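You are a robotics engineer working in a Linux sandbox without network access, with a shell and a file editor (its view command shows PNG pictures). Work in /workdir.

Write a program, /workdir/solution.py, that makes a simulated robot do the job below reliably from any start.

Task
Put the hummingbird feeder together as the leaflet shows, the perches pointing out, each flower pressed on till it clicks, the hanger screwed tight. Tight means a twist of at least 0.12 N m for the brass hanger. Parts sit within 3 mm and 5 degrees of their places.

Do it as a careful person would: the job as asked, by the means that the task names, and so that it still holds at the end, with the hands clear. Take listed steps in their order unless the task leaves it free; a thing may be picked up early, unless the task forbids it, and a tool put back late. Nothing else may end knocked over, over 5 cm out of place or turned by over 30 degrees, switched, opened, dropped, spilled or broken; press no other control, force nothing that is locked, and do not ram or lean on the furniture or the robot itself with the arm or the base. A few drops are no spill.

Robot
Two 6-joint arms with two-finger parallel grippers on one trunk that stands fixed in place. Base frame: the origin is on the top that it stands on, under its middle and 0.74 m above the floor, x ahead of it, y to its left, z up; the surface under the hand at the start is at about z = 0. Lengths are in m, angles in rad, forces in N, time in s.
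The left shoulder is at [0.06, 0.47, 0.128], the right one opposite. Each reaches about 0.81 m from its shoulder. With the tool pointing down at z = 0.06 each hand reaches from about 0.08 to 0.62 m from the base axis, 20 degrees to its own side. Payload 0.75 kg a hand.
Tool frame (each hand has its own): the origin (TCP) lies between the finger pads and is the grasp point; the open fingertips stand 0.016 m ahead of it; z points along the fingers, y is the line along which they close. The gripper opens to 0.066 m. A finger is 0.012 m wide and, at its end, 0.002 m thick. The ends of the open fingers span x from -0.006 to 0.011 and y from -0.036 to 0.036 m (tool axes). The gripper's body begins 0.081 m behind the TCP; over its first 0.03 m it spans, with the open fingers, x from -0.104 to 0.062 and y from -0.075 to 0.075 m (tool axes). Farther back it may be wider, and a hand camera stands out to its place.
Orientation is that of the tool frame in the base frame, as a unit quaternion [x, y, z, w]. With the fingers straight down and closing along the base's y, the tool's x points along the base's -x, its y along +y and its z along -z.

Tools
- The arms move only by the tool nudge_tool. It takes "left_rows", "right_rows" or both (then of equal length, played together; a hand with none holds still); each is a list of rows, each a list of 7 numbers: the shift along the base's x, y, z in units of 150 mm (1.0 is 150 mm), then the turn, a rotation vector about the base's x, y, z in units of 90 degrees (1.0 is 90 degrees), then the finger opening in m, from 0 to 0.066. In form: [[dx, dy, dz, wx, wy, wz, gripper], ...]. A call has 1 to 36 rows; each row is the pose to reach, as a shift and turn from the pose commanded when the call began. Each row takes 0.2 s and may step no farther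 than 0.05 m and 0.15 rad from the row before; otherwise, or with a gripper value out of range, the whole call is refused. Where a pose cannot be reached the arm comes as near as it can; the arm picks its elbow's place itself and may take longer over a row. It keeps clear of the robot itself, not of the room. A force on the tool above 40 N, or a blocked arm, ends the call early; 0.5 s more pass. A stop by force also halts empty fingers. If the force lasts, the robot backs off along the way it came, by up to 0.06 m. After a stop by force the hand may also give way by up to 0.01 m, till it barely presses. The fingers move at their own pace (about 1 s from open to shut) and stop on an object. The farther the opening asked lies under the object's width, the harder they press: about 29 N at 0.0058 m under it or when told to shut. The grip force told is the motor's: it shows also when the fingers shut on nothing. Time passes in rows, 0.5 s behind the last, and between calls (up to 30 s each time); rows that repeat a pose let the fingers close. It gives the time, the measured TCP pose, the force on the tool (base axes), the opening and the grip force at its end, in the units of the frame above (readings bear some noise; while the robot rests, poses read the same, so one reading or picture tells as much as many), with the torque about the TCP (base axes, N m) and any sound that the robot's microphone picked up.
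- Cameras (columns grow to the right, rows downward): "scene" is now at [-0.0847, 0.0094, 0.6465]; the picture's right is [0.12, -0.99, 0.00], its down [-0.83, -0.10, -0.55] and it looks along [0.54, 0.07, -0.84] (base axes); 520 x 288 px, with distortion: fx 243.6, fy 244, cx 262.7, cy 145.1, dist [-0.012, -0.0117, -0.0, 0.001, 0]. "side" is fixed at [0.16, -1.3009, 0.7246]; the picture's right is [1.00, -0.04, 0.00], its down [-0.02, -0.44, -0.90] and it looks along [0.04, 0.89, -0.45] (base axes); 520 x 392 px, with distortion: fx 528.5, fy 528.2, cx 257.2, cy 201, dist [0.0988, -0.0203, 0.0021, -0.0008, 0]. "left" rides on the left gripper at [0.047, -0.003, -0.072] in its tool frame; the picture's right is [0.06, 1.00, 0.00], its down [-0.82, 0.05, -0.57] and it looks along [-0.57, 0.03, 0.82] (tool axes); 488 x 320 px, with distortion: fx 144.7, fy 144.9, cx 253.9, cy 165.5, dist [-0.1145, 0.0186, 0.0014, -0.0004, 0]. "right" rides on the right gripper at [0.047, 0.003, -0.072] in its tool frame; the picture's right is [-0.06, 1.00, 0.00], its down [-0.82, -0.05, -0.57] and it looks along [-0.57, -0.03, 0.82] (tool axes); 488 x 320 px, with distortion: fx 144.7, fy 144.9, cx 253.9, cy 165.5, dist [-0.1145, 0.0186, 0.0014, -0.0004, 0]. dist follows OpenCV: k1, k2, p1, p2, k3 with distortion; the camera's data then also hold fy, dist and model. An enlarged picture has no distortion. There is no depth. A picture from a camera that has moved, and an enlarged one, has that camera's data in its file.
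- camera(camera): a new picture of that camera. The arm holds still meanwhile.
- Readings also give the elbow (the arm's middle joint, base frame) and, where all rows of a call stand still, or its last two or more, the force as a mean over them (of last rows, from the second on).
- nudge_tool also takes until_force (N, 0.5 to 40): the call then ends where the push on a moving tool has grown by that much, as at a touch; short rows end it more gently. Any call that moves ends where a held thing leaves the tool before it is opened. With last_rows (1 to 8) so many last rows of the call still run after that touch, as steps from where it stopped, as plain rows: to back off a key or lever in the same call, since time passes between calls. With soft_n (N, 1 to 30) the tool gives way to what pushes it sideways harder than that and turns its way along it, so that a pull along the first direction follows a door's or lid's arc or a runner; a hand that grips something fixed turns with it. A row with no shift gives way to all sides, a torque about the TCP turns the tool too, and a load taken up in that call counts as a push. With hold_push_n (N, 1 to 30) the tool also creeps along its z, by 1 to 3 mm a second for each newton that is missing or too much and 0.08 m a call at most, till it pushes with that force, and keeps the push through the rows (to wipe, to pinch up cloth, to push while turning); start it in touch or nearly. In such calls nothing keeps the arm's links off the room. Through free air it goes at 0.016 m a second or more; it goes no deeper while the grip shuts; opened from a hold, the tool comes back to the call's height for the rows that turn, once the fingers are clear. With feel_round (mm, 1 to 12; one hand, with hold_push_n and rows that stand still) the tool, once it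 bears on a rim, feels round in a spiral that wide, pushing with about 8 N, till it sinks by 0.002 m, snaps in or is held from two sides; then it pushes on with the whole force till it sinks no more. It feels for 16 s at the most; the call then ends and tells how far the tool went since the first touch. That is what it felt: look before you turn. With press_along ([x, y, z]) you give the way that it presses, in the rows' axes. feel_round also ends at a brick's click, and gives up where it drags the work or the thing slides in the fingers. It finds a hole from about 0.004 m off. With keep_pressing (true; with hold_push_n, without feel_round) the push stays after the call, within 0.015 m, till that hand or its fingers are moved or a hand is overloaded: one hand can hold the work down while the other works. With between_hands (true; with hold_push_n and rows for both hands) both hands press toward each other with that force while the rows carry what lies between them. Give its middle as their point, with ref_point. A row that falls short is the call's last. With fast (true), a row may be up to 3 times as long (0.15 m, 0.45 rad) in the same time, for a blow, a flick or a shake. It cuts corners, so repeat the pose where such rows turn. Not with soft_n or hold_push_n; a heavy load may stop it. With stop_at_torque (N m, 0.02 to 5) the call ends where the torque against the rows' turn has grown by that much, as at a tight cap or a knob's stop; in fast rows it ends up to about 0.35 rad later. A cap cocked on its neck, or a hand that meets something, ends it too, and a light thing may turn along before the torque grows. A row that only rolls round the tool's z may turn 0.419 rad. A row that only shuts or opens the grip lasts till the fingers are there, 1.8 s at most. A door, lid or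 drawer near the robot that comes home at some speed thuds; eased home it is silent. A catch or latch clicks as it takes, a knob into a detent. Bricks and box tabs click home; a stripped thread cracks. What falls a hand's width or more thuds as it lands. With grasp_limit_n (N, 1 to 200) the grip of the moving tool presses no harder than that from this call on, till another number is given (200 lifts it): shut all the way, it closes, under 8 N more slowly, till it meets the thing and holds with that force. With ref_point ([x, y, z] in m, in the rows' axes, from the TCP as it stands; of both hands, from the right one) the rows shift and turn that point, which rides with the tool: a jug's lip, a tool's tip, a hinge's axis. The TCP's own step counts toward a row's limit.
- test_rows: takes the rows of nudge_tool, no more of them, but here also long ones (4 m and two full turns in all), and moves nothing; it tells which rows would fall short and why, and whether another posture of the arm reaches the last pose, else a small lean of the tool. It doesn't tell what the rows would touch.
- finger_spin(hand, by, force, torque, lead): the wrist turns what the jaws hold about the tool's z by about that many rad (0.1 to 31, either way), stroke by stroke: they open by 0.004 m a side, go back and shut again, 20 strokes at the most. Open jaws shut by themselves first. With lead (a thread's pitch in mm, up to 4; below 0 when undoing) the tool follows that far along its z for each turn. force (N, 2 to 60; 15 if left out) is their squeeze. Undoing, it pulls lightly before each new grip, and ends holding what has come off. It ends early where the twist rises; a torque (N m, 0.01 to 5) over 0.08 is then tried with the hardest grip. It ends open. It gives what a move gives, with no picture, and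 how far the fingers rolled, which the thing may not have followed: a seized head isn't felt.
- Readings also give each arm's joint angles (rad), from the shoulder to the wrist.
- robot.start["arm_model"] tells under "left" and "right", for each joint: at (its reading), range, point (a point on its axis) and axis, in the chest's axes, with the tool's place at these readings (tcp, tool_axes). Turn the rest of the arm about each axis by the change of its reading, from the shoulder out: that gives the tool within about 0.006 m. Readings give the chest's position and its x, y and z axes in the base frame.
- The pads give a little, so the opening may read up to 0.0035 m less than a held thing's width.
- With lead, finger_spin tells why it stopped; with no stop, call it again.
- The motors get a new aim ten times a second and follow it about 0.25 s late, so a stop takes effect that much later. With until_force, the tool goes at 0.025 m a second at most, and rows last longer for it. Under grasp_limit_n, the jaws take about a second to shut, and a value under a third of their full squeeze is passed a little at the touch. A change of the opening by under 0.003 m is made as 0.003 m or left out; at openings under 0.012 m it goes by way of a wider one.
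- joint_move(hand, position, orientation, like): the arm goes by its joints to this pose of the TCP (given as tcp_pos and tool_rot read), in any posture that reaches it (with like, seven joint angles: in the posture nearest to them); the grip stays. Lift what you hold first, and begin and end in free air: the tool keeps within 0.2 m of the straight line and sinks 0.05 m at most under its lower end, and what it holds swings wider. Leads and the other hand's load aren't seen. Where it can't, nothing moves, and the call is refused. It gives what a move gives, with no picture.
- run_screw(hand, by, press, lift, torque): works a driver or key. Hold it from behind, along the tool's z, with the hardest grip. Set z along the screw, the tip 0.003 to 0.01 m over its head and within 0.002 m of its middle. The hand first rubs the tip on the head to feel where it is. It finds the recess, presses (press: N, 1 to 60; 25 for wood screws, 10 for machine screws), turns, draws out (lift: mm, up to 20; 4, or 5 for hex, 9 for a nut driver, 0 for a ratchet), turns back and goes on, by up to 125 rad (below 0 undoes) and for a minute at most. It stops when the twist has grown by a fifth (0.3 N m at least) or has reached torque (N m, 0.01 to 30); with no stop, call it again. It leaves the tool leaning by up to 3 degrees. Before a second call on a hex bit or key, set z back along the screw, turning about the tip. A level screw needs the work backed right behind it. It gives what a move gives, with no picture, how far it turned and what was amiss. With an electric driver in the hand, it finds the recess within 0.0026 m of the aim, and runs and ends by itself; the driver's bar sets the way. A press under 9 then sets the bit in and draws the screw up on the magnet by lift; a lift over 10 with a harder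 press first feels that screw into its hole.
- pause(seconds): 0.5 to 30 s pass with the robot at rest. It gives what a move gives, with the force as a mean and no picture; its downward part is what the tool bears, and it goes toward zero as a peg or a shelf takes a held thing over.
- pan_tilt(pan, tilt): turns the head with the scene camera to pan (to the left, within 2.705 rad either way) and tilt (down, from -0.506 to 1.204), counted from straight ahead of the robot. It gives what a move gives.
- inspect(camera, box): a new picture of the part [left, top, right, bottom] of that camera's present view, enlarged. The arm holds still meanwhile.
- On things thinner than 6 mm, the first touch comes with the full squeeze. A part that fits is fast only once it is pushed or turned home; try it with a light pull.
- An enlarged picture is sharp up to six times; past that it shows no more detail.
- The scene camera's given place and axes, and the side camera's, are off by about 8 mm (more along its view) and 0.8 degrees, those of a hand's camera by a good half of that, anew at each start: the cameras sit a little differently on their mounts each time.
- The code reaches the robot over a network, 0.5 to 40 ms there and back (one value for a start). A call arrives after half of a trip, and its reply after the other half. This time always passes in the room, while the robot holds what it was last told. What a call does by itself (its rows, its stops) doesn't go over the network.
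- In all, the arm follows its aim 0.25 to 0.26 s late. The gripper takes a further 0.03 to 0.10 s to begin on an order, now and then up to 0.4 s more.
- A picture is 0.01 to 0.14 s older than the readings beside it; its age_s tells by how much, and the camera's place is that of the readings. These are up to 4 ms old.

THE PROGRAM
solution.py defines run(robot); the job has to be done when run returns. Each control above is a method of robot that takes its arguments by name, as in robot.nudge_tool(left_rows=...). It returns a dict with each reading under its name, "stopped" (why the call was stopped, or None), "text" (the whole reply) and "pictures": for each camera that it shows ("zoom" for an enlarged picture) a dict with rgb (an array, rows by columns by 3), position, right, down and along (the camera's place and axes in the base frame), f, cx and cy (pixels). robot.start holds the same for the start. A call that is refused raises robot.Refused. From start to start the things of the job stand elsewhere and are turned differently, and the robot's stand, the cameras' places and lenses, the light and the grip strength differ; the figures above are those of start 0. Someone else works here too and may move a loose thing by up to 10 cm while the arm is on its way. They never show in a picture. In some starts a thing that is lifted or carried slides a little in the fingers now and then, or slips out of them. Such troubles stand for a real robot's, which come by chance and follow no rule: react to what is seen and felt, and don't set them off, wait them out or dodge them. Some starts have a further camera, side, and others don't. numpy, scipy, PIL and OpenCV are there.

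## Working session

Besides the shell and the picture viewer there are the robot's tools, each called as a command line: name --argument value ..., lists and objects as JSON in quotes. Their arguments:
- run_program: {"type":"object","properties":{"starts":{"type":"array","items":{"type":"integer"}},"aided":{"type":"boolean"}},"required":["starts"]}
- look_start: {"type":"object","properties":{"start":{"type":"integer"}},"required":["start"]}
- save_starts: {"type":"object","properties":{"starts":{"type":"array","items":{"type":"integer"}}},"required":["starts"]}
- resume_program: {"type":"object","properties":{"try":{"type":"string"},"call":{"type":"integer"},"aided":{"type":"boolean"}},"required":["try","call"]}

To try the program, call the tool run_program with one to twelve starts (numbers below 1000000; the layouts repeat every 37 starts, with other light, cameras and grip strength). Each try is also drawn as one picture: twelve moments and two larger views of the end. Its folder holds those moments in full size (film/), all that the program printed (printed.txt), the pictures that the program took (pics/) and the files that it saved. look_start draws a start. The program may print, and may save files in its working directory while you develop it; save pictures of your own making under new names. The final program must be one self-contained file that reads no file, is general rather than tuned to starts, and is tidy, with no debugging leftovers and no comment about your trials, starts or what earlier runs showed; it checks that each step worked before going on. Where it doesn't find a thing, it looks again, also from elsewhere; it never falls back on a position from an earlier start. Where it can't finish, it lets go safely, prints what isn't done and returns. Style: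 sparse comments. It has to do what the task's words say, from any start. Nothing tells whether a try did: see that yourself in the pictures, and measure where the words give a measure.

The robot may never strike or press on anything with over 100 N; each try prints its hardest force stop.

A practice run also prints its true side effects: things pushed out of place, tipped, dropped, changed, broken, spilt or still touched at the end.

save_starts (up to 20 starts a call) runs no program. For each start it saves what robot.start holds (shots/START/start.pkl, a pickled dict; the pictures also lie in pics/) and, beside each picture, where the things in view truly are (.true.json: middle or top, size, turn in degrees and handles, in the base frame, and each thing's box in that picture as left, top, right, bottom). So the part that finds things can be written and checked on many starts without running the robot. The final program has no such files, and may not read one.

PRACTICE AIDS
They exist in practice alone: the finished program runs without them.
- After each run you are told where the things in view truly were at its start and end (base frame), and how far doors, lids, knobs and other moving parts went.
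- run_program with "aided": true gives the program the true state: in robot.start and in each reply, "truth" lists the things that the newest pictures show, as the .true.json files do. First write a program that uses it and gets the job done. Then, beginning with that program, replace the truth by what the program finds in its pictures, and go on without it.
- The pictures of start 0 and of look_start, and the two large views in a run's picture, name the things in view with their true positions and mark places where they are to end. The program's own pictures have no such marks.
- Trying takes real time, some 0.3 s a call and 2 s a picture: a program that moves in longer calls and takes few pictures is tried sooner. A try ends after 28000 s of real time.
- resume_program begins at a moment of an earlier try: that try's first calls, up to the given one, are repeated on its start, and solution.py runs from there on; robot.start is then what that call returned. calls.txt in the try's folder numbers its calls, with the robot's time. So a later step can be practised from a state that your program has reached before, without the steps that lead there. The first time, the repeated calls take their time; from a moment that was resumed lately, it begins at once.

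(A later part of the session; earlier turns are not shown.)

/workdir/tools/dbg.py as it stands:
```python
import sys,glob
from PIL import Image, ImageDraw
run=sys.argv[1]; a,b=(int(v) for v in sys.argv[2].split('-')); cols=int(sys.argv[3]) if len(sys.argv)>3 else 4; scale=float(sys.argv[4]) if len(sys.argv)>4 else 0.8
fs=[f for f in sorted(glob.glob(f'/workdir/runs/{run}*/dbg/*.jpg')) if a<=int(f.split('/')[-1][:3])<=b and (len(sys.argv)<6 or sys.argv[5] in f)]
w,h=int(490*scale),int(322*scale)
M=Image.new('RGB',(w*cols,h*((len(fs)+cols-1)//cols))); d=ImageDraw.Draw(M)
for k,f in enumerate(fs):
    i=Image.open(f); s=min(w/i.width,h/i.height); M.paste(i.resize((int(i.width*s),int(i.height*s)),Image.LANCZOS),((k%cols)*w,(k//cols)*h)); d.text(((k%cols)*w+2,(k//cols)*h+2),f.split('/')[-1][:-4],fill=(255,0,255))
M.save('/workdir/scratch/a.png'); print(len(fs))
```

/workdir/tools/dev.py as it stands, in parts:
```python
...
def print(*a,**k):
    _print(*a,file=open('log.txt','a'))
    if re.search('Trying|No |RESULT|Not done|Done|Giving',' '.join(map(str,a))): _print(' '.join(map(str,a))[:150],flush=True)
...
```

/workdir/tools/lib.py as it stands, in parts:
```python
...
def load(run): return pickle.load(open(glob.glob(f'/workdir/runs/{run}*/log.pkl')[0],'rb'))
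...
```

View /workdir/scratch/a.png

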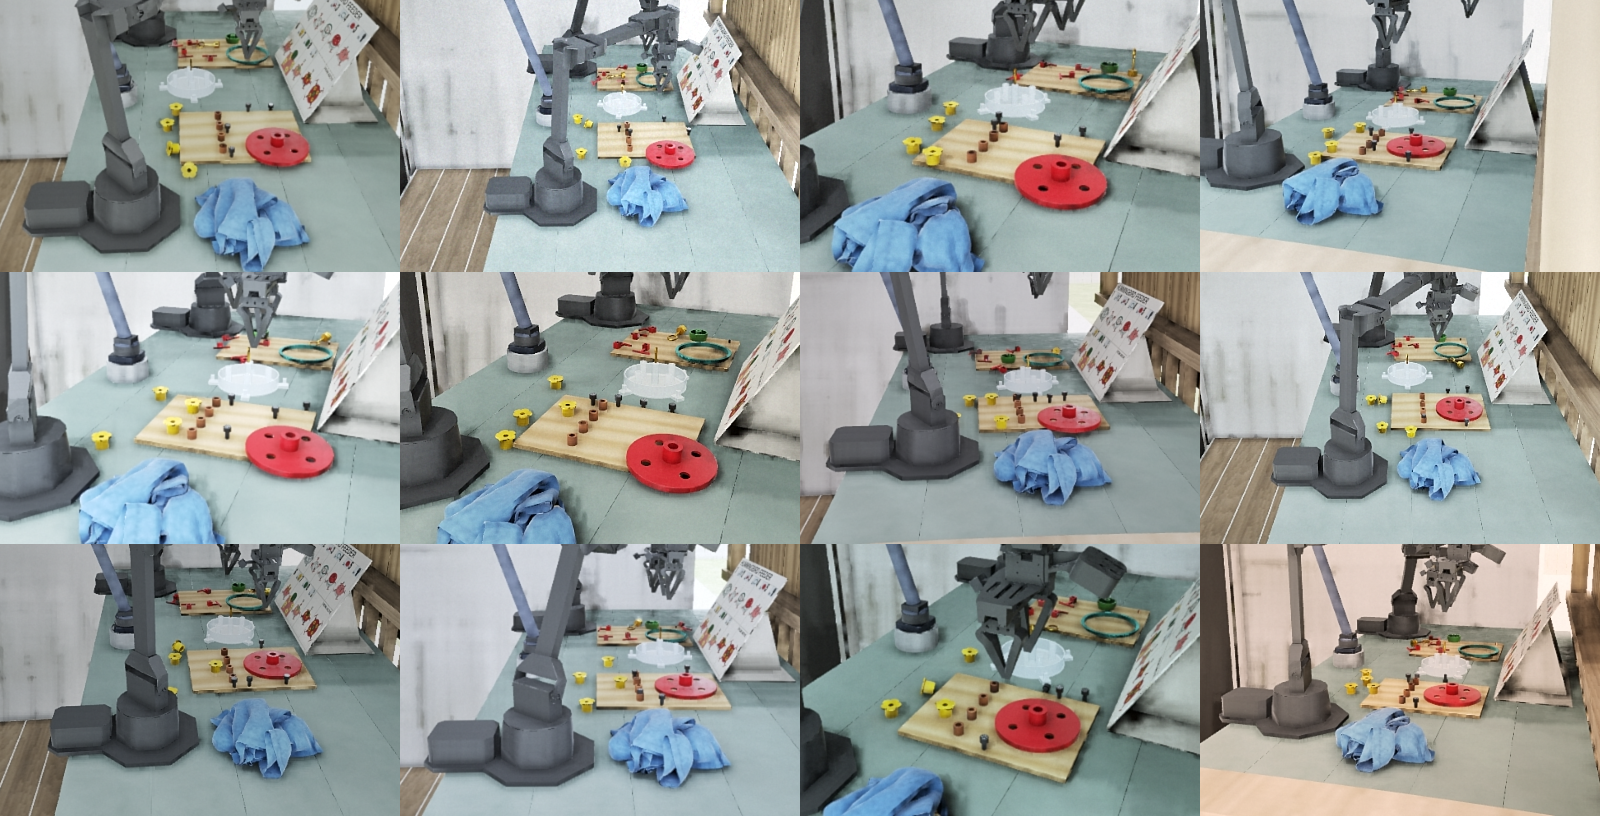

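```bash
cd /workdir && grep -vE "feeder #|survey|vantage" runs/040_start18/log.txt | cut -c1-250 | head -120
```

```text
[  31    36] calibrated left [ 0.3 -0.1  0.3 -0.1  0.2 -0.1] [308.5  43.2   0. ] tilt 0@0 yaw -3 misfits [0.9 1.2 1.5 2.4 1.4 0.9 1.9] mount [-3.5  1.3 -4.5  0.1 -0.1  0.4]
[  37    41] site [305.5  46.7   2.1] tilt 0@-145 yaw -3 -> [280.  50.   0.] tilt 0@0 yaw -33
[  39    46]   grasp left <lambda> width 16 pitch 0 tilt 0 side 120 skew [0. 0. 0.] tests 0
[  45    54]   picked gap 14.9 force 28.7
[  53    64]   set down [280.5  48.4  -0.5] tilt 0@108 yaw -32
[  79    94] calibrated right [ 0.4 -0.6  0.5  1.9 -2.  -1. ] [279.8  55.2   0. ] tilt 0@0 yaw -31 misfits [5.4 2.  4.3 6.9 3.6 4.4 7.7] mount [-1.8  6.9 -8.8 -0.3  0.7 -0.2]
[  89   106] identify hanger #25 #26 score 0.84/0.79 share 1.00 [204.7 429.3  13.1] tilt 90@-53 yaw 36
[  91   110] CHECKPOINT prepared call 91 t 110.3
[ 101   117] identify perch #29 #30 score 0.94/0.82 share 1.00 [265.3 319.7   9.9] tilt 1@-82 yaw 90 TRUE [268. 333.  18.] [0.01, 0.026] 0
[ 101   117]   grasp left lay width 14.7 pitch 0 tilt 1 side 270 skew [0. 0. 0.] tests 1
[ 103   123]   follow perch #31 score 0.99/0.82 share 0.86 [ 0.9 -0.1 -0.1 -0.5  1.2 -0.6]
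[ 110   130]   picked gap 14.3 force 28.6
[ 113   140]   held #32 score 0.97/0.72 share 0.62 hold moved [0.1 0.1 0.9] [-0.3 -1.4 -1.1]
[ 118   145]   lower [ 0.  -0.2 17.2] ![-0.7 -0.7 11.1]F1 ![-0.3 -0.3  8. ]F2
[ 120   147]   seat ![ 0.2 -0.3  1.1]F2 ![ 0.1 -0.4  0.3]F10
[ 125   152]   follow perch #35 score 0.95/0.89 share 0.94 [ 0.1 -0.4 -0.2 -0.6  3.7 -0.5]
[ 125   152]   confirm perch True real 154
[ 130   162] identify perch #36 #37 score 0.95/0.84 share 1.00 [190.4 230.1   9.2] tilt 1@-116 yaw 90 TRUE [193. 243.  18.] [0.01, 0.026] 0
[ 130   162]   grasp left lay width 14.7 pitch 0 tilt 1 side -90 skew [0. 0. 0.] tests 1
[ 132   167]   follow perch #38 score 0.97/0.81 share 0.88 [ 1.1  0.3  0.5 -0.   0.9 -0.9]
[ 136   172]   picked gap 14.3 force 28.8
[ 138   174]   held #39 score 0.88/0.74 share 0.65 hold moved [0.6 0.1 0. ] [ 0.1 -1.1 -1. ]
[ 147   182]   lower [ 1.  -0.3 18.3] [-0.2 -0.3 16.8] [-1.6  0.6 16.8] [-1.5  0.3 16.8] [-0.  -0.3 16.8] ![ 0.4 -0.2 11.8]F2 ![-0.5 -0.2  7.5]F2
[ 149   184]   seat ![ 0.1 -1.1  1.2]F2 ![ 0.1 -1.1  0.8]F13
[ 154   188]   follow perch #42 score 0.95/0.83 share 0.94 [ 0.5  0.6  0.   1.3  1.2 -0. ]
[ 154   188]   confirm perch True real 192
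[ 160   197] identify perch #43 #44 score 0.90/0.81 share 1.00 [169.6 357.7  13.8] tilt 26@-164 yaw -165 TRUE [157. 354.  15.] [-0.001, 0.032] 27
[ 162   199]   grasp left lay width 14.7 pitch 12 tilt 19 side 199 skew [-13.   0.   0.] tests 4
[ 165   201]   follow perch #45 score 0.95/0.76 share 1.00 [-1.  -0.8 -0.7 -0.6 -0.4  0. ]
[ 170   206]   picked gap 14.3 force 28.7
[ 172   209]   held #46 score 1.00/0.74 share 0.89 hold moved [-0.5  0.  -0.7] [-2.6 12.5 -0.4]
[ 175   211]   held #48 score 0.98/0.68 share 0.91 hold moved [ 0.  -0.  -0.1] [ 0.1  0.2 -0. ]
[ 185   225]    >> nudge_tool the left tool went since the first touch: [-0.0048, 0.0043, -0.0139]
[ 185   225]    >> nudge_tool stopped in row 4 (left hand): it sank and bears again, or is held from two sides; the commanded pose is now the measured one
[ 186   226]   lower [ 0.3  0.1 16.3] [-0.7  0.3 13.8] [-1.5  0.3 16.1] [ 1.1 -0.4 17.5] [ 1.6  0.2 16.8] ![ 1.2 -0.4 15.7]F9 ![ 1.1 -0.5 15.7]F8 FELT[-3.5  3.9  1.7] gap 14.3
[ 187   227]   seat ![-0.8  0.4  1.8]F4
[ 192   232]   follow perch #51 score 0.99/0.81 share 0.95 [-0.1  0.  -0.1  0.8  2.6  0.5]
[ 192   232]   confirm perch True real 246
[ 196   240] identify perch #52 #53 score 0.95/0.84 share 1.00 [265.2 229.3   8.9] tilt 1@-168 yaw 90 TRUE [268. 243.  18.] [0.01, 0.026] 0
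[ 196   240]   grasp left lay width 14.7 pitch 0 tilt 1 side 270 skew [0. 0. 0.] tests 5
[ 198   246]   follow perch #54 score 0.96/0.79 share 0.86 [ 1.5  0.2  0.7  0.4  0.5 -0.4]
[ 205   254]   picked gap 14.3 force 29.3
[ 207   258]   held #55 score 0.87/0.76 share 0.69 hold moved [0.3 0.  0.3] [-0.5 -1.1 -0.1]
[ 216   267]   lower [ 1.   0.4 16.9] [ 0.5  1.5 15.2] [ 0.1  1.9 14.5] [ 1.5 -0.  19.3] [ 0.8 -0.6 17.3] ![-0.3 -0.9 12.9]F2 ![ 1.  -0.6  9.8]F2
[ 219   270]   seat ![0.5 0.  8.8]F1 ![ 0.9 -0.3  4.2]F2 ![ 0.9 -0.6  0.6]F2
[ 224   274]   follow perch #58 score 0.95/0.89 share 0.94 [ 0.8 -0.5 -0.4 -0.2  0.8 -0.1]
[ 224   274]   confirm perch True real 291
[ 226   279] CHECKPOINT perch call 226 t 279.1
[ 235   285] identify gasket #61 #62 score 0.86/0.90 share 1.00 [388.2 263.    9.7] tilt 0@-17 yaw 0 TRUE [391. 264.  15.] [0.01, 0.021] 0
[ 235   285]   grasp left lay width 7.3 pitch 0 tilt 0 side 148 skew [0. 0. 0.] tests 5
[ 237   288]   follow gasket #63 score 0.97/0.80 share 0.76 [ 0.1  0.   0.3  0.3  0.2 -1.1]
[ 243   294]   picked gap 5.6 force 29.5
[ 244   296]    >> nudge_tool stopped in row 6 (left hand): the held thing left the tool; the commanded pose is now the measured one
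[ 245   297]    SHORT stopped in row 6 (le wanted [ 113.2   23.2  162.     0.3  130.  -130.1] q [ 80.3  17.7 167.9  -0.1 130.2  -9.4] slack 130
Trying again: the left arm was stopped: stopped in row 6 (left hand): the held thing left the tool; the commanded pose is now the measured one
[ 258   309] identify gasket #66 #67 score 0.88/0.99 share 1.00 [386.4 256.9   9.5] tilt 0@-24 yaw 0 TRUE [389. 258.  15.] [0.01, 0.021] 0
[ 258   309]   grasp left lay width 7.3 pitch 0 tilt 0 side 141 skew [0. 0. 0.] tests 5
[ 260   313]   follow gasket #68 score 0.97/0.74 share 0.76 [-0.   0.1  0.7  0.1  0.  -0.1]
[ 265   318]   picked gap 5.6 force 29.0
[ 267   322]   held #69 score 1.00/0.86 share 0.63 hold moved [0.  0.1 1.3] [-0.3 -0.1 -0.3]
[ 276   331]   lower [ 1.4  0.1 13.7] [ 1.   0.2 13.3] [-0.1  0.6 12.7] [-0.9 -0.1 12.7] [-0.6 -0.9 12.2] ![ 0.5 -0.3  6.4]F1 ![ 0.4 -0.2  3.1]F2
[ 279   334]   seat ![-1.6  1.4  4.1]F-2 ![-1.8  1.2  3.1]F12 ![-1.1  0.5  3.2]F6
[ 284   339]   follow gasket #72 score 0.99/0.91 share 0.96 [0.4 0.2 2.9 0.1 0.4 0. ]
[ 284   339]   confirm gasket True real 366
[ 286   345] CHECKPOINT gasket call 286 t 345.2
[ 295   352] identify cover #75 #76 score 0.97/0.82 share 1.00 [ 442.7 -265.4    9.3] tilt 5@-38 yaw -19 TRUE [ 442. -275.   25.] [-0.001, 0.051] 5
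[ 297   355]   follow gasket #78 score 0.99/0.74 share 0.94 [ 0.7 -0.1  2.  -0.2 -0.4 -0. ]
[ 297   355]   grasp right lay width 32 pitch 12 tilt 7 side 142 skew [0. 0. 0.] tests 5
[ 299   360]   follow cover #79 score 0.99/0.89 share 0.81 [ 0.6 -1.4  0.5  0.   0.1 -0.1]
[ 304   365]   picked gap 31.2 force 28.6
[ 306   369]   held #80 score 0.93/0.78 share 0.67 hold moved [ 0.5 -0.1  0.9] [-0.1 -0.3  0.7]
[ 314   376]   lower [ 0.7  0.8 61.2] [ 1.8 -0.5 61.9] [ 0.7 -0.6 65.4] [ 0.8 -0.9 65.5] [ 0.2  0.  63.1] ![-0.1 -0.  57.5]F1 ![-0.5  0.2 55.3]F1
[ 321   383]   lower [-0.7  0.8 27.7] [-0.4  0.2 26.5] [-0.9 -0.  25.9] [-0.7 -0.2 26.3] [-1.   1.4 33. ] ![ 0.1 -0.1 20.8]F1 ![ 0.2  0.5 18.5]F2
[ 326   389]   seat ![ 0.7  0.3 15.3]F3 ![ 0.8  0.2 12.7]F11 ![ 1.2  0.6 14.1]F15 ![ 1.3  0.6 14.2]F14 ![ 1.4  0.5 14.2]F20
[ 331   394]   follow cover #82 score 0.92/0.82 share 0.93 [-0.   1.8 17.4  6.1  3.2  0.8]
No cover sits well on the seat.
[ 331   394]   confirm cover False real 435
[ 336   405] identify cover #83 #84 score 0.92/0.78 share 1.00 [278.9  51.7  43.4] tilt 8@-0 yaw -31 TRUE [285.  52.  61.] [0.033, 0.088] 7
[ 336   405]   grasp left standing width 32 pitch 0 tilt 8 side 180 skew [0. 0. 0.] tests 5
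[ 338   410]   follow cover #85 score 0.95/0.86 share 0.81 [ 0.2  0.4 -0.5  0.6  0.1 -0.2]
[ 342   414]   picked gap 30.4 force 29.1
[ 343   414]   held #86 score 0.89/0.79 share 0.69 hold moved [-0.3  0.1 -0.4] [ 0.6 -0.1 -0.9]
[ 350   424]   set down [259.3 271.7  14.2] tilt 1@95 yaw -70
[ 354   428] identify cover #87 #88 score 0.93/0.86 share 1.00 [258.7 272.2   9.5] tilt 1@-5 yaw 20 TRUE [262. 272.  27.] [0.01, 0.044] 0
[ 356   431]   follow gasket #90 score 1.00/0.71 share 0.86 [ -2.   -6.8   6.7 -10.4   2.9   0.2]
[ 358   434]   follow gasket #92 score 0.97/0.79 share 0.90 [ -2.   -6.8   6.8 -10.2   2.8   1.2]
A gasket is off its seat.
[ 368   444] identify gasket #95 #96 score 0.92/0.81 share 1.00 [273.4  53.5  24.1] tilt 11@-17 yaw 3 TRUE [277.  55.  32.] [0.012, 0.052] 11
[ 368   444]   grasp left lay width 7.3 pitch 0 tilt 11 side 133 skew [0. 0. 0.] tests 5
[ 370   448]   follow gasket #97 score 0.82/0.30 share 0.75 [-0.5  0.7  2.1  1.3 -0.  -3.8]
[ 379   457]   picked gap 5.8 force 29.1
[ 381   461]   held #98 score 1.00/0.88 share 0.63 hold moved [-0.1  0.2 -0.4] [ 0.6 -0.2  2.4]
[ 384   465]    >> nudge_tool stopped in row 8 (left hand): the held thing left the tool; the commanded pose is now the measured one
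[ 385   465]    SHORT stopped in row 8 (le wanted [ 114.1   30.   177.3   -0.2  106.6 -121.9] q [ 113.7   29.3  176.6   -0.   106.5 -121.3] slack 143
[ 385   465]   lower 
Trying again: the left arm was stopped: stopped in row 8 (left hand): the held thing left the tool; the commanded pose is now the measured one
[ 398   481] identify gasket #102 #103 score 0.96/0.84 share 1.00 [285.5  45.7  26. ] tilt 11@132 yaw 2 TRUE [289.  47.  32.] [0.009, 0.054] 11
[ 398   481]   grasp left lay width 7.3 pitch 0 tilt 11 side 132 skew [0. 0. 0.] tests 5
[ 400   484]   follow gasket #104 score 0.72/0.70 share 0.72 [ 0.6 -1.  -1.9 -0.6  1.5  0.8]
[ 404   489]   picked gap 6.5 force 28.7
[ 405   492]    >> nudge_tool stopped in row 8 (left hand): the held thing left the tool; the commanded pose is now the measured one
[ 406   493]    SHORT stopped in row 8 (le wanted [102.4  22.6 163.4   1.3 128.9 117.3] q [ 98.9  25.3 157.5   1.  126.3  79.1] slack 108
Trying again: the left arm was stopped: stopped in row 8 (left hand): the held thing left the tool; the commanded pose is now the measured one
[ 419   507] identify gasket #107 #108 score 0.98/0.53 share 1.00 [291.3  40.4  35.4] tilt 13@-79 yaw -4 TRUE [294.  32.  40.] [0.02, 0.061] 13
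[ 419   507]   grasp right lay width 7.3 pitch 0 tilt 13 side -79 skew [0. 0. 0.] tests 5
[ 421   512]   follow gasket #109 score 0.98/0.98 share 0.70 [-2.3  0.  -1.1 -0.9  0.8 -4.2]
[ 428   519]   picked gap 6.3 force 28.5
[ 430   524]   held #110 score 0.99/0.63 share 0.65 hold moved [-0.   0.3 -1.7] [ 0.4  1.2 -0.6]
[ 440   534]   lower [-0.   1.6 15.7] [-0.3  1.6 14. ] [-0.4  0.9 14.9] [-0.9 -0.2 10.4] [ 0.6 -0.2 14.1] ![-0.  -0.4  7.5]F2 ![0.3 0.9 5. ]F2
[ 443   537]   seat ![-0.6 -2.7  5.8]F-1 ![-0.8 -3.6  1.1]F3 ![-0.3 -3.2  0.8]F1
[ 448   541]   follow gasket #113 score 1.00/0.70 share 0.96 [ 0.6  0.3  2.5 -0.3 -0.1  0.1]
[ 448   541]   confirm gasket True real 597
[ 450   547] CHECKPOINT gasket call 450 t 547.4
[ 459   555] identify cover #116 #117 score 0.93/0.88 share 1.00 [259.  272.1   9.5] tilt 1@-15 yaw 20 TRUE [262. 272.  27.] [0.01, 0.044] 0
[ 461   559]   follow gasket #119 score 1.00/0.86 share 0.94 [ 0.3  0.1  3.  -0.6 -0.8 -0.2]
[ 461   559]   grasp left lay width 32 pitch 0 tilt 1 side 135 skew [0. 0. 0.] tests 5
[ 463   562]   follow cover #120 score 1.00/0.95 share 0.82 [ 0.1  0.  -0.1  0.1 -0.4  0. ]
[ 468   568]   picked gap 30.700000000000003 force 28.7
[ 470   570]   held #121 score 0.91/0.82 share 0.70 hold moved [-0.2  0.3  0.2] [ 0.2 -0.3 -0.6]
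[ 474   575]   lower [ 0.1 -0.  63.5] ![ 0.4  0.2 58. ]F1 ![-0.8  1.6 50.3]F-1
```

```bash
cd /workdir && grep -vE "feeder #|survey|vantage" runs/040_start18/log.txt | cut -c1-250 | sed -n '121,260p' | grep -vE "held #|follow "
```

```text
[ 481   581]   lower [ 0.1 -0.6 27. ] [ 0.   0.2 26.5] [-0.6  0.9 24.8] [ 0.8 -1.4 29.2] [ 0.4  0.2 26.7] ![ 0.4 -0.1 22.3]F1 ![-0.2 -0.2 19.5]F3
[ 485   586]   seat ![ 0.3 -0.4 14.3]F1 ![ 0.3 -0.1  8.4]F2 ![ 0.4 -0.1  2. ]F1 ![ 0.3 -0.3  1.1]F6
[ 490   590]   confirm cover True real 657
[ 492   596] CHECKPOINT cover call 492 t 595.6
[ 501   604] identify bee guard #126 #127 score 1.00/0.79 share 1.00 [ 386.  -120.7   12.3] tilt 2@-161 yaw -3 TRUE [ 386. -129.   23.] [0.01, 0.035] 0
[ 501   604]   grasp right lay width 14.9 pitch 0 tilt 2 side 214 skew [0. 0. 0.] tests 5
[ 508   612]   picked gap 13.299999999999999 force 29.0
[ 519   624]   lower [-0.5  0.4 19.5] [-0.2 -0.2 18.4] [-0.6 -0.4 19.7] [-1.1 -0.3 19.4] [-0.6 -0.2 19.5] ![ 0.9  0.9 15.1]F3 ![ 0.5  1.  10.5]F3
[ 524   630]   seat ![ 0.7 -0.3  7.4]F2 ![0.1 0.7 2.5]F5 ![0.1 0.6 2.5]F11 ![0.2 0.6 2.6]F15 ![0.2 0.6 2.5]F21
[ 529   635]   confirm bee guard True real 721
[ 533   642] identify bee guard #133 #134 score 0.92/0.81 share 1.00 [383.6 -89.3  11.6] tilt 2@-155 yaw -4 TRUE [384. -98.  23.] [0.01, 0.035] 0
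[ 533   642]   grasp right lay width 14.9 pitch 12 tilt 14 side 205 skew [0. 0. 0.] tests 5
[ 542   652]   picked gap 13.700000000000001 force 28.4
[ 553   663]   lower [ 1.5 -0.1 19.7] [-0.6 -1.  16.3] [-0.9 -0.6 19.8] [-0.6 -0.1 20.4] [ 1.7 -0.9 19.1] ![ 1.  -0.4 14.5]F4 ![ 0.9 -0.3 10.9]F3
[ 558   668]   seat ![ 1.  -0.3  7.7]F2 ![ 0.9 -0.1  2.5]F4 ![ 1.  -0.1  2.3]F12 ![ 1.1 -0.1  2.3]F13 ![ 1.2 -0.2  2.3]F19
[ 563   673]   confirm bee guard True real 777
[ 565   675] no guess bee guard [273.7 -72.3] #140
[ 567   677] identify bee guard #141 #142 NONE
[ 571   682] identify bee guard #143 #144 score 0.88/0.78 share 1.00 [326.5 -75.6   1.4] tilt 2@-164 yaw -3 TRUE [327. -83.  13.] [0.0, 0.025] 0
[ 571   682]   grasp right lay width 14.9 pitch 12 tilt 12 side -59 skew [0. 0. 0.] tests 5
[ 580   693]   picked gap 13.700000000000001 force 29.1
[ 591   704]   lower [ 1.   1.8 21.4] [ 0.3  1.1 18.7] [-0.8 -0.2 18.7] [-0.7  1.  21.1] [ 0.7  0.8 21.1] ![ 0.6  0.2 14.1]F2 ![ 0.3 -0.8  8. ]F2
[ 595   709]   seat ![ 0.6 -0.5  2.9]F2 ![ 0.5 -0.3  2.6]F4 ![ 0.6 -0.4  2.5]F11 ![ 0.7 -0.5  2.5]F20
[ 600   714]   confirm bee guard True real 841
[ 603   722] no guess bee guard [176.2  79.2] #150
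[ 603   722] no guess bee guard [195.7  98.7] #151
[ 607   727] identify bee guard #152 #153 NONE
[ 609   731] identify bee guard #154 #155 NONE
[ 613   737] identify bee guard #156 #157 NONE
[ 613   737] no guess bee guard [321.7 176.7] #158
[ 615   740] no guess bee guard [372.7   4.2] #159
[ 615   740] no guess bee guard [375.7 -25.8] #160
[ 623   751] no guess bee guard [215.2 -46.8] #163
[ 625   753] identify bee guard #164 #165 NONE
[ 628   760] no guess bee guard [197.2 100.2] #166
[ 628   760] no guess bee guard [176.2  80.7] #167
[ 631   766] no guess bee guard [ 159.7 -462.3] #168
[ 631   766] no guess bee guard [ 131.2 -399.3] #169
[ 635   773] identify bee guard #170 #171 NONE
[ 635   773] no guess bee guard [395.2  13.2] #172
[ 642   785] identify bee guard #173 #174 NONE
[ 644   787] identify bee guard #175 #176 NONE
[ 648   792] identify bee guard #177 #178 NONE
[ 650   794] identify bee guard #179 #180 NONE
[ 652   796] no guess bee guard [196.7  98.2] #181
[ 652   796] no guess bee guard [214.7  62.2] #182
[ 658   805] identify bee guard #183 #184 NONE
[ 662   809] identify bee guard #185 #186 NONE
[ 664   811] no guess bee guard [479.2 148.7] #187
[ 666   815] identify bee guard #188 #189 NONE
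[ 670   821] no guess bee guard [198.2  99.2] #190
[ 670   821] no guess bee guard [213.2  61.7] #191
[ 673   829] no guess bee guard [274.7 -71.8] #192
[ 675   832] identify bee guard #193 #194 NONE
[ 680   842] identify bee guard #195 #196 NONE
[ 680   842] no guess bee guard [480.2  70.7] #197
[ 685   851] no guess bee guard [240.7 -54.3] #198
[ 685   851] no guess bee guard [216.7 -45.3] #199
[ 690   863] identify bee guard #200 #201 score 0.88/0.86 share 1.00 [262.4   1.3  31. ] tilt 2@72 yaw 1 TRUE [267.   2.  42.] [0.029, 0.054] 0
[ 692   867] identify bee guard #202 #203 score 0.91/0.85 share 1.00 [244.6  64.   30.6] tilt 2@140 yaw -0 TRUE [248.  65.  42.] [0.029, 0.054] 0
[ 698   876] no guess bee guard [  70.7 -369.3] #204
[ 702   883] no guess bee guard [  87.2 -373.8] #205
[ 702   883] no guess bee guard [ -50.8 -420.3] #206
Trying again: the right arm finds no way to [ 105. -367.  124.]
Trying again: the right arm finds no way to [ 270. -560.  200.]
Trying again: the right arm finds no way to [ 270. -560.  200.]
Trying again: the right arm finds no way to [ 270. -560.  200.]
Trying again: the right arm finds no way to [ 270. -560.  200.]
Trying again: the right arm finds no way to [ 270. -560.  200.]
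Trying again: the right arm finds no way to [ 270. -560.  200.]
Trying again: the right arm finds no way to [ 270. -560.  200.]
Trying again: the right arm finds no way to [ 270. -560.  200.]
```

```bash
cd /workdir && python3 - <<'E'
import json,glob
T=json.load(open('shots/18/pics/000_scene.true.json')); T=T['things'] if isinstance(T,dict) else T
for t in T: print(t['name'],t['centre'],t.get('tilt'))
E
grep -n "survey" runs/040_start18/log.txt | tail -8; ls runs/040_start18/dbg/*top.jpg | tail; python3 tools/dbg.py 040_start18 124-160 6 0.55
```

```text
nectar basin [0.312, 0.044, 0.047] 0
feeder perch [0.193, 0.243, 0.018] 0
feeder perch [0.157, 0.354, 0.015] 27
feeder perch [0.268, 0.243, 0.018] 0
feeder perch [0.268, 0.333, 0.018] 0
basin gasket [0.391, 0.264, 0.015] 0
feeder cover [0.442, -0.275, 0.025] 5
bee guard [0.28, -0.075, 0.006] 78
bee guard [0.386, -0.129, 0.023] 0
bee guard [0.327, -0.083, 0.013] 0
bee guard [0.384, -0.098, 0.023] 0
ant moat [0.355, 0.382, 0.023] 0
feeder flower [0.167, -0.03, 0.011] 0
feeder flower [0.131, -0.122, 0.011] 0
feeder flower [0.135, -0.265, 0.011] 0
feeder flower [0.197, -0.193, 0.021] 0
86:[ 254   303] survey #65
101:[ 291   345] survey #74
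129:[ 364   438] survey #94
142:[ 394   474] survey #101
152:[ 415   499] survey #106
167:[ 455   547] survey #115
183:[ 497   596] survey #125
231:[ 621   744] survey #162
runs/040_start18/dbg/028_top.jpg
runs/040_start18/dbg/060_top.jpg
runs/040_start18/dbg/065_top.jpg
runs/040_start18/dbg/074_top.jpg
runs/040_start18/dbg/094_top.jpg
runs/040_start18/dbg/101_top.jpg
runs/040_start18/dbg/106_top.jpg
runs/040_start18/dbg/115_top.jpg
runs/040_start18/dbg/125_top.jpg
runs/040_start18/dbg/162_top.jpg
37
```

View /workdir/scratch/a.png

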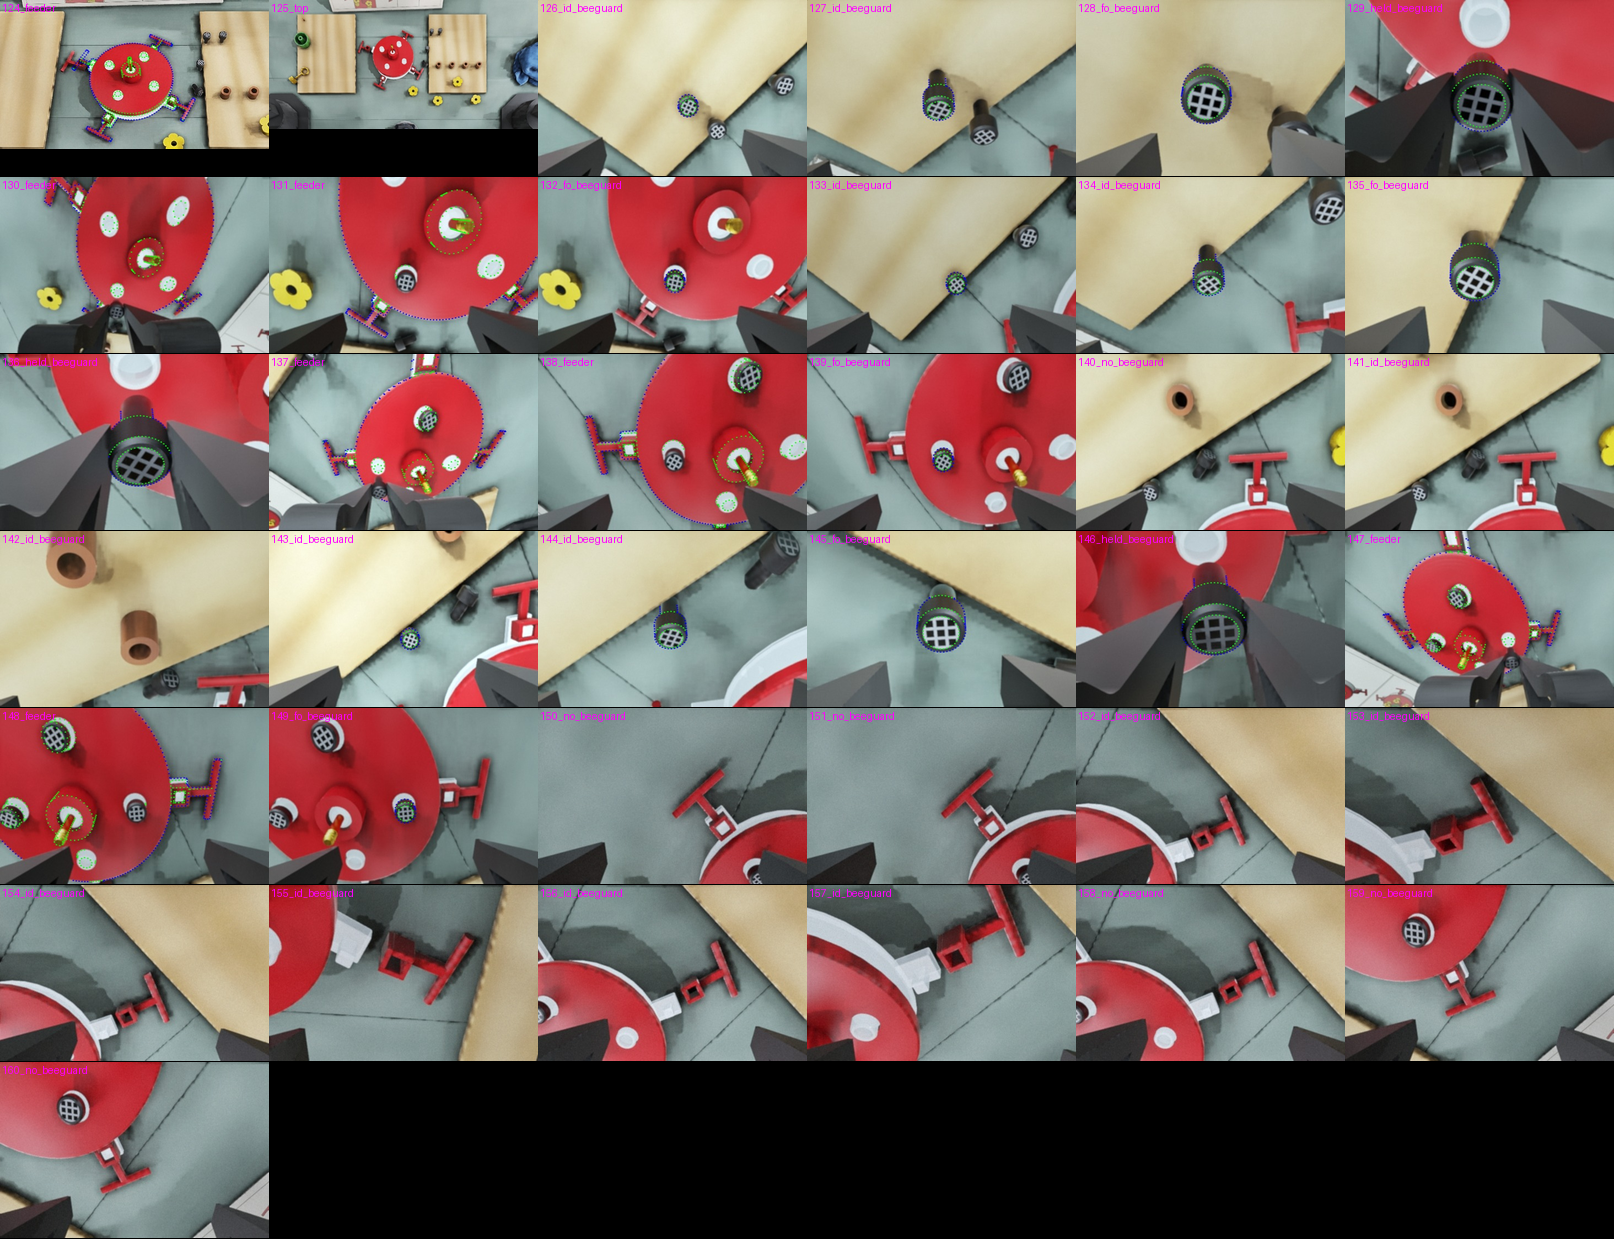

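```bash
cd /workdir && python3 tools/dbg.py 040_start18 57-124 6 0.55 feeder
```

```text
20
```

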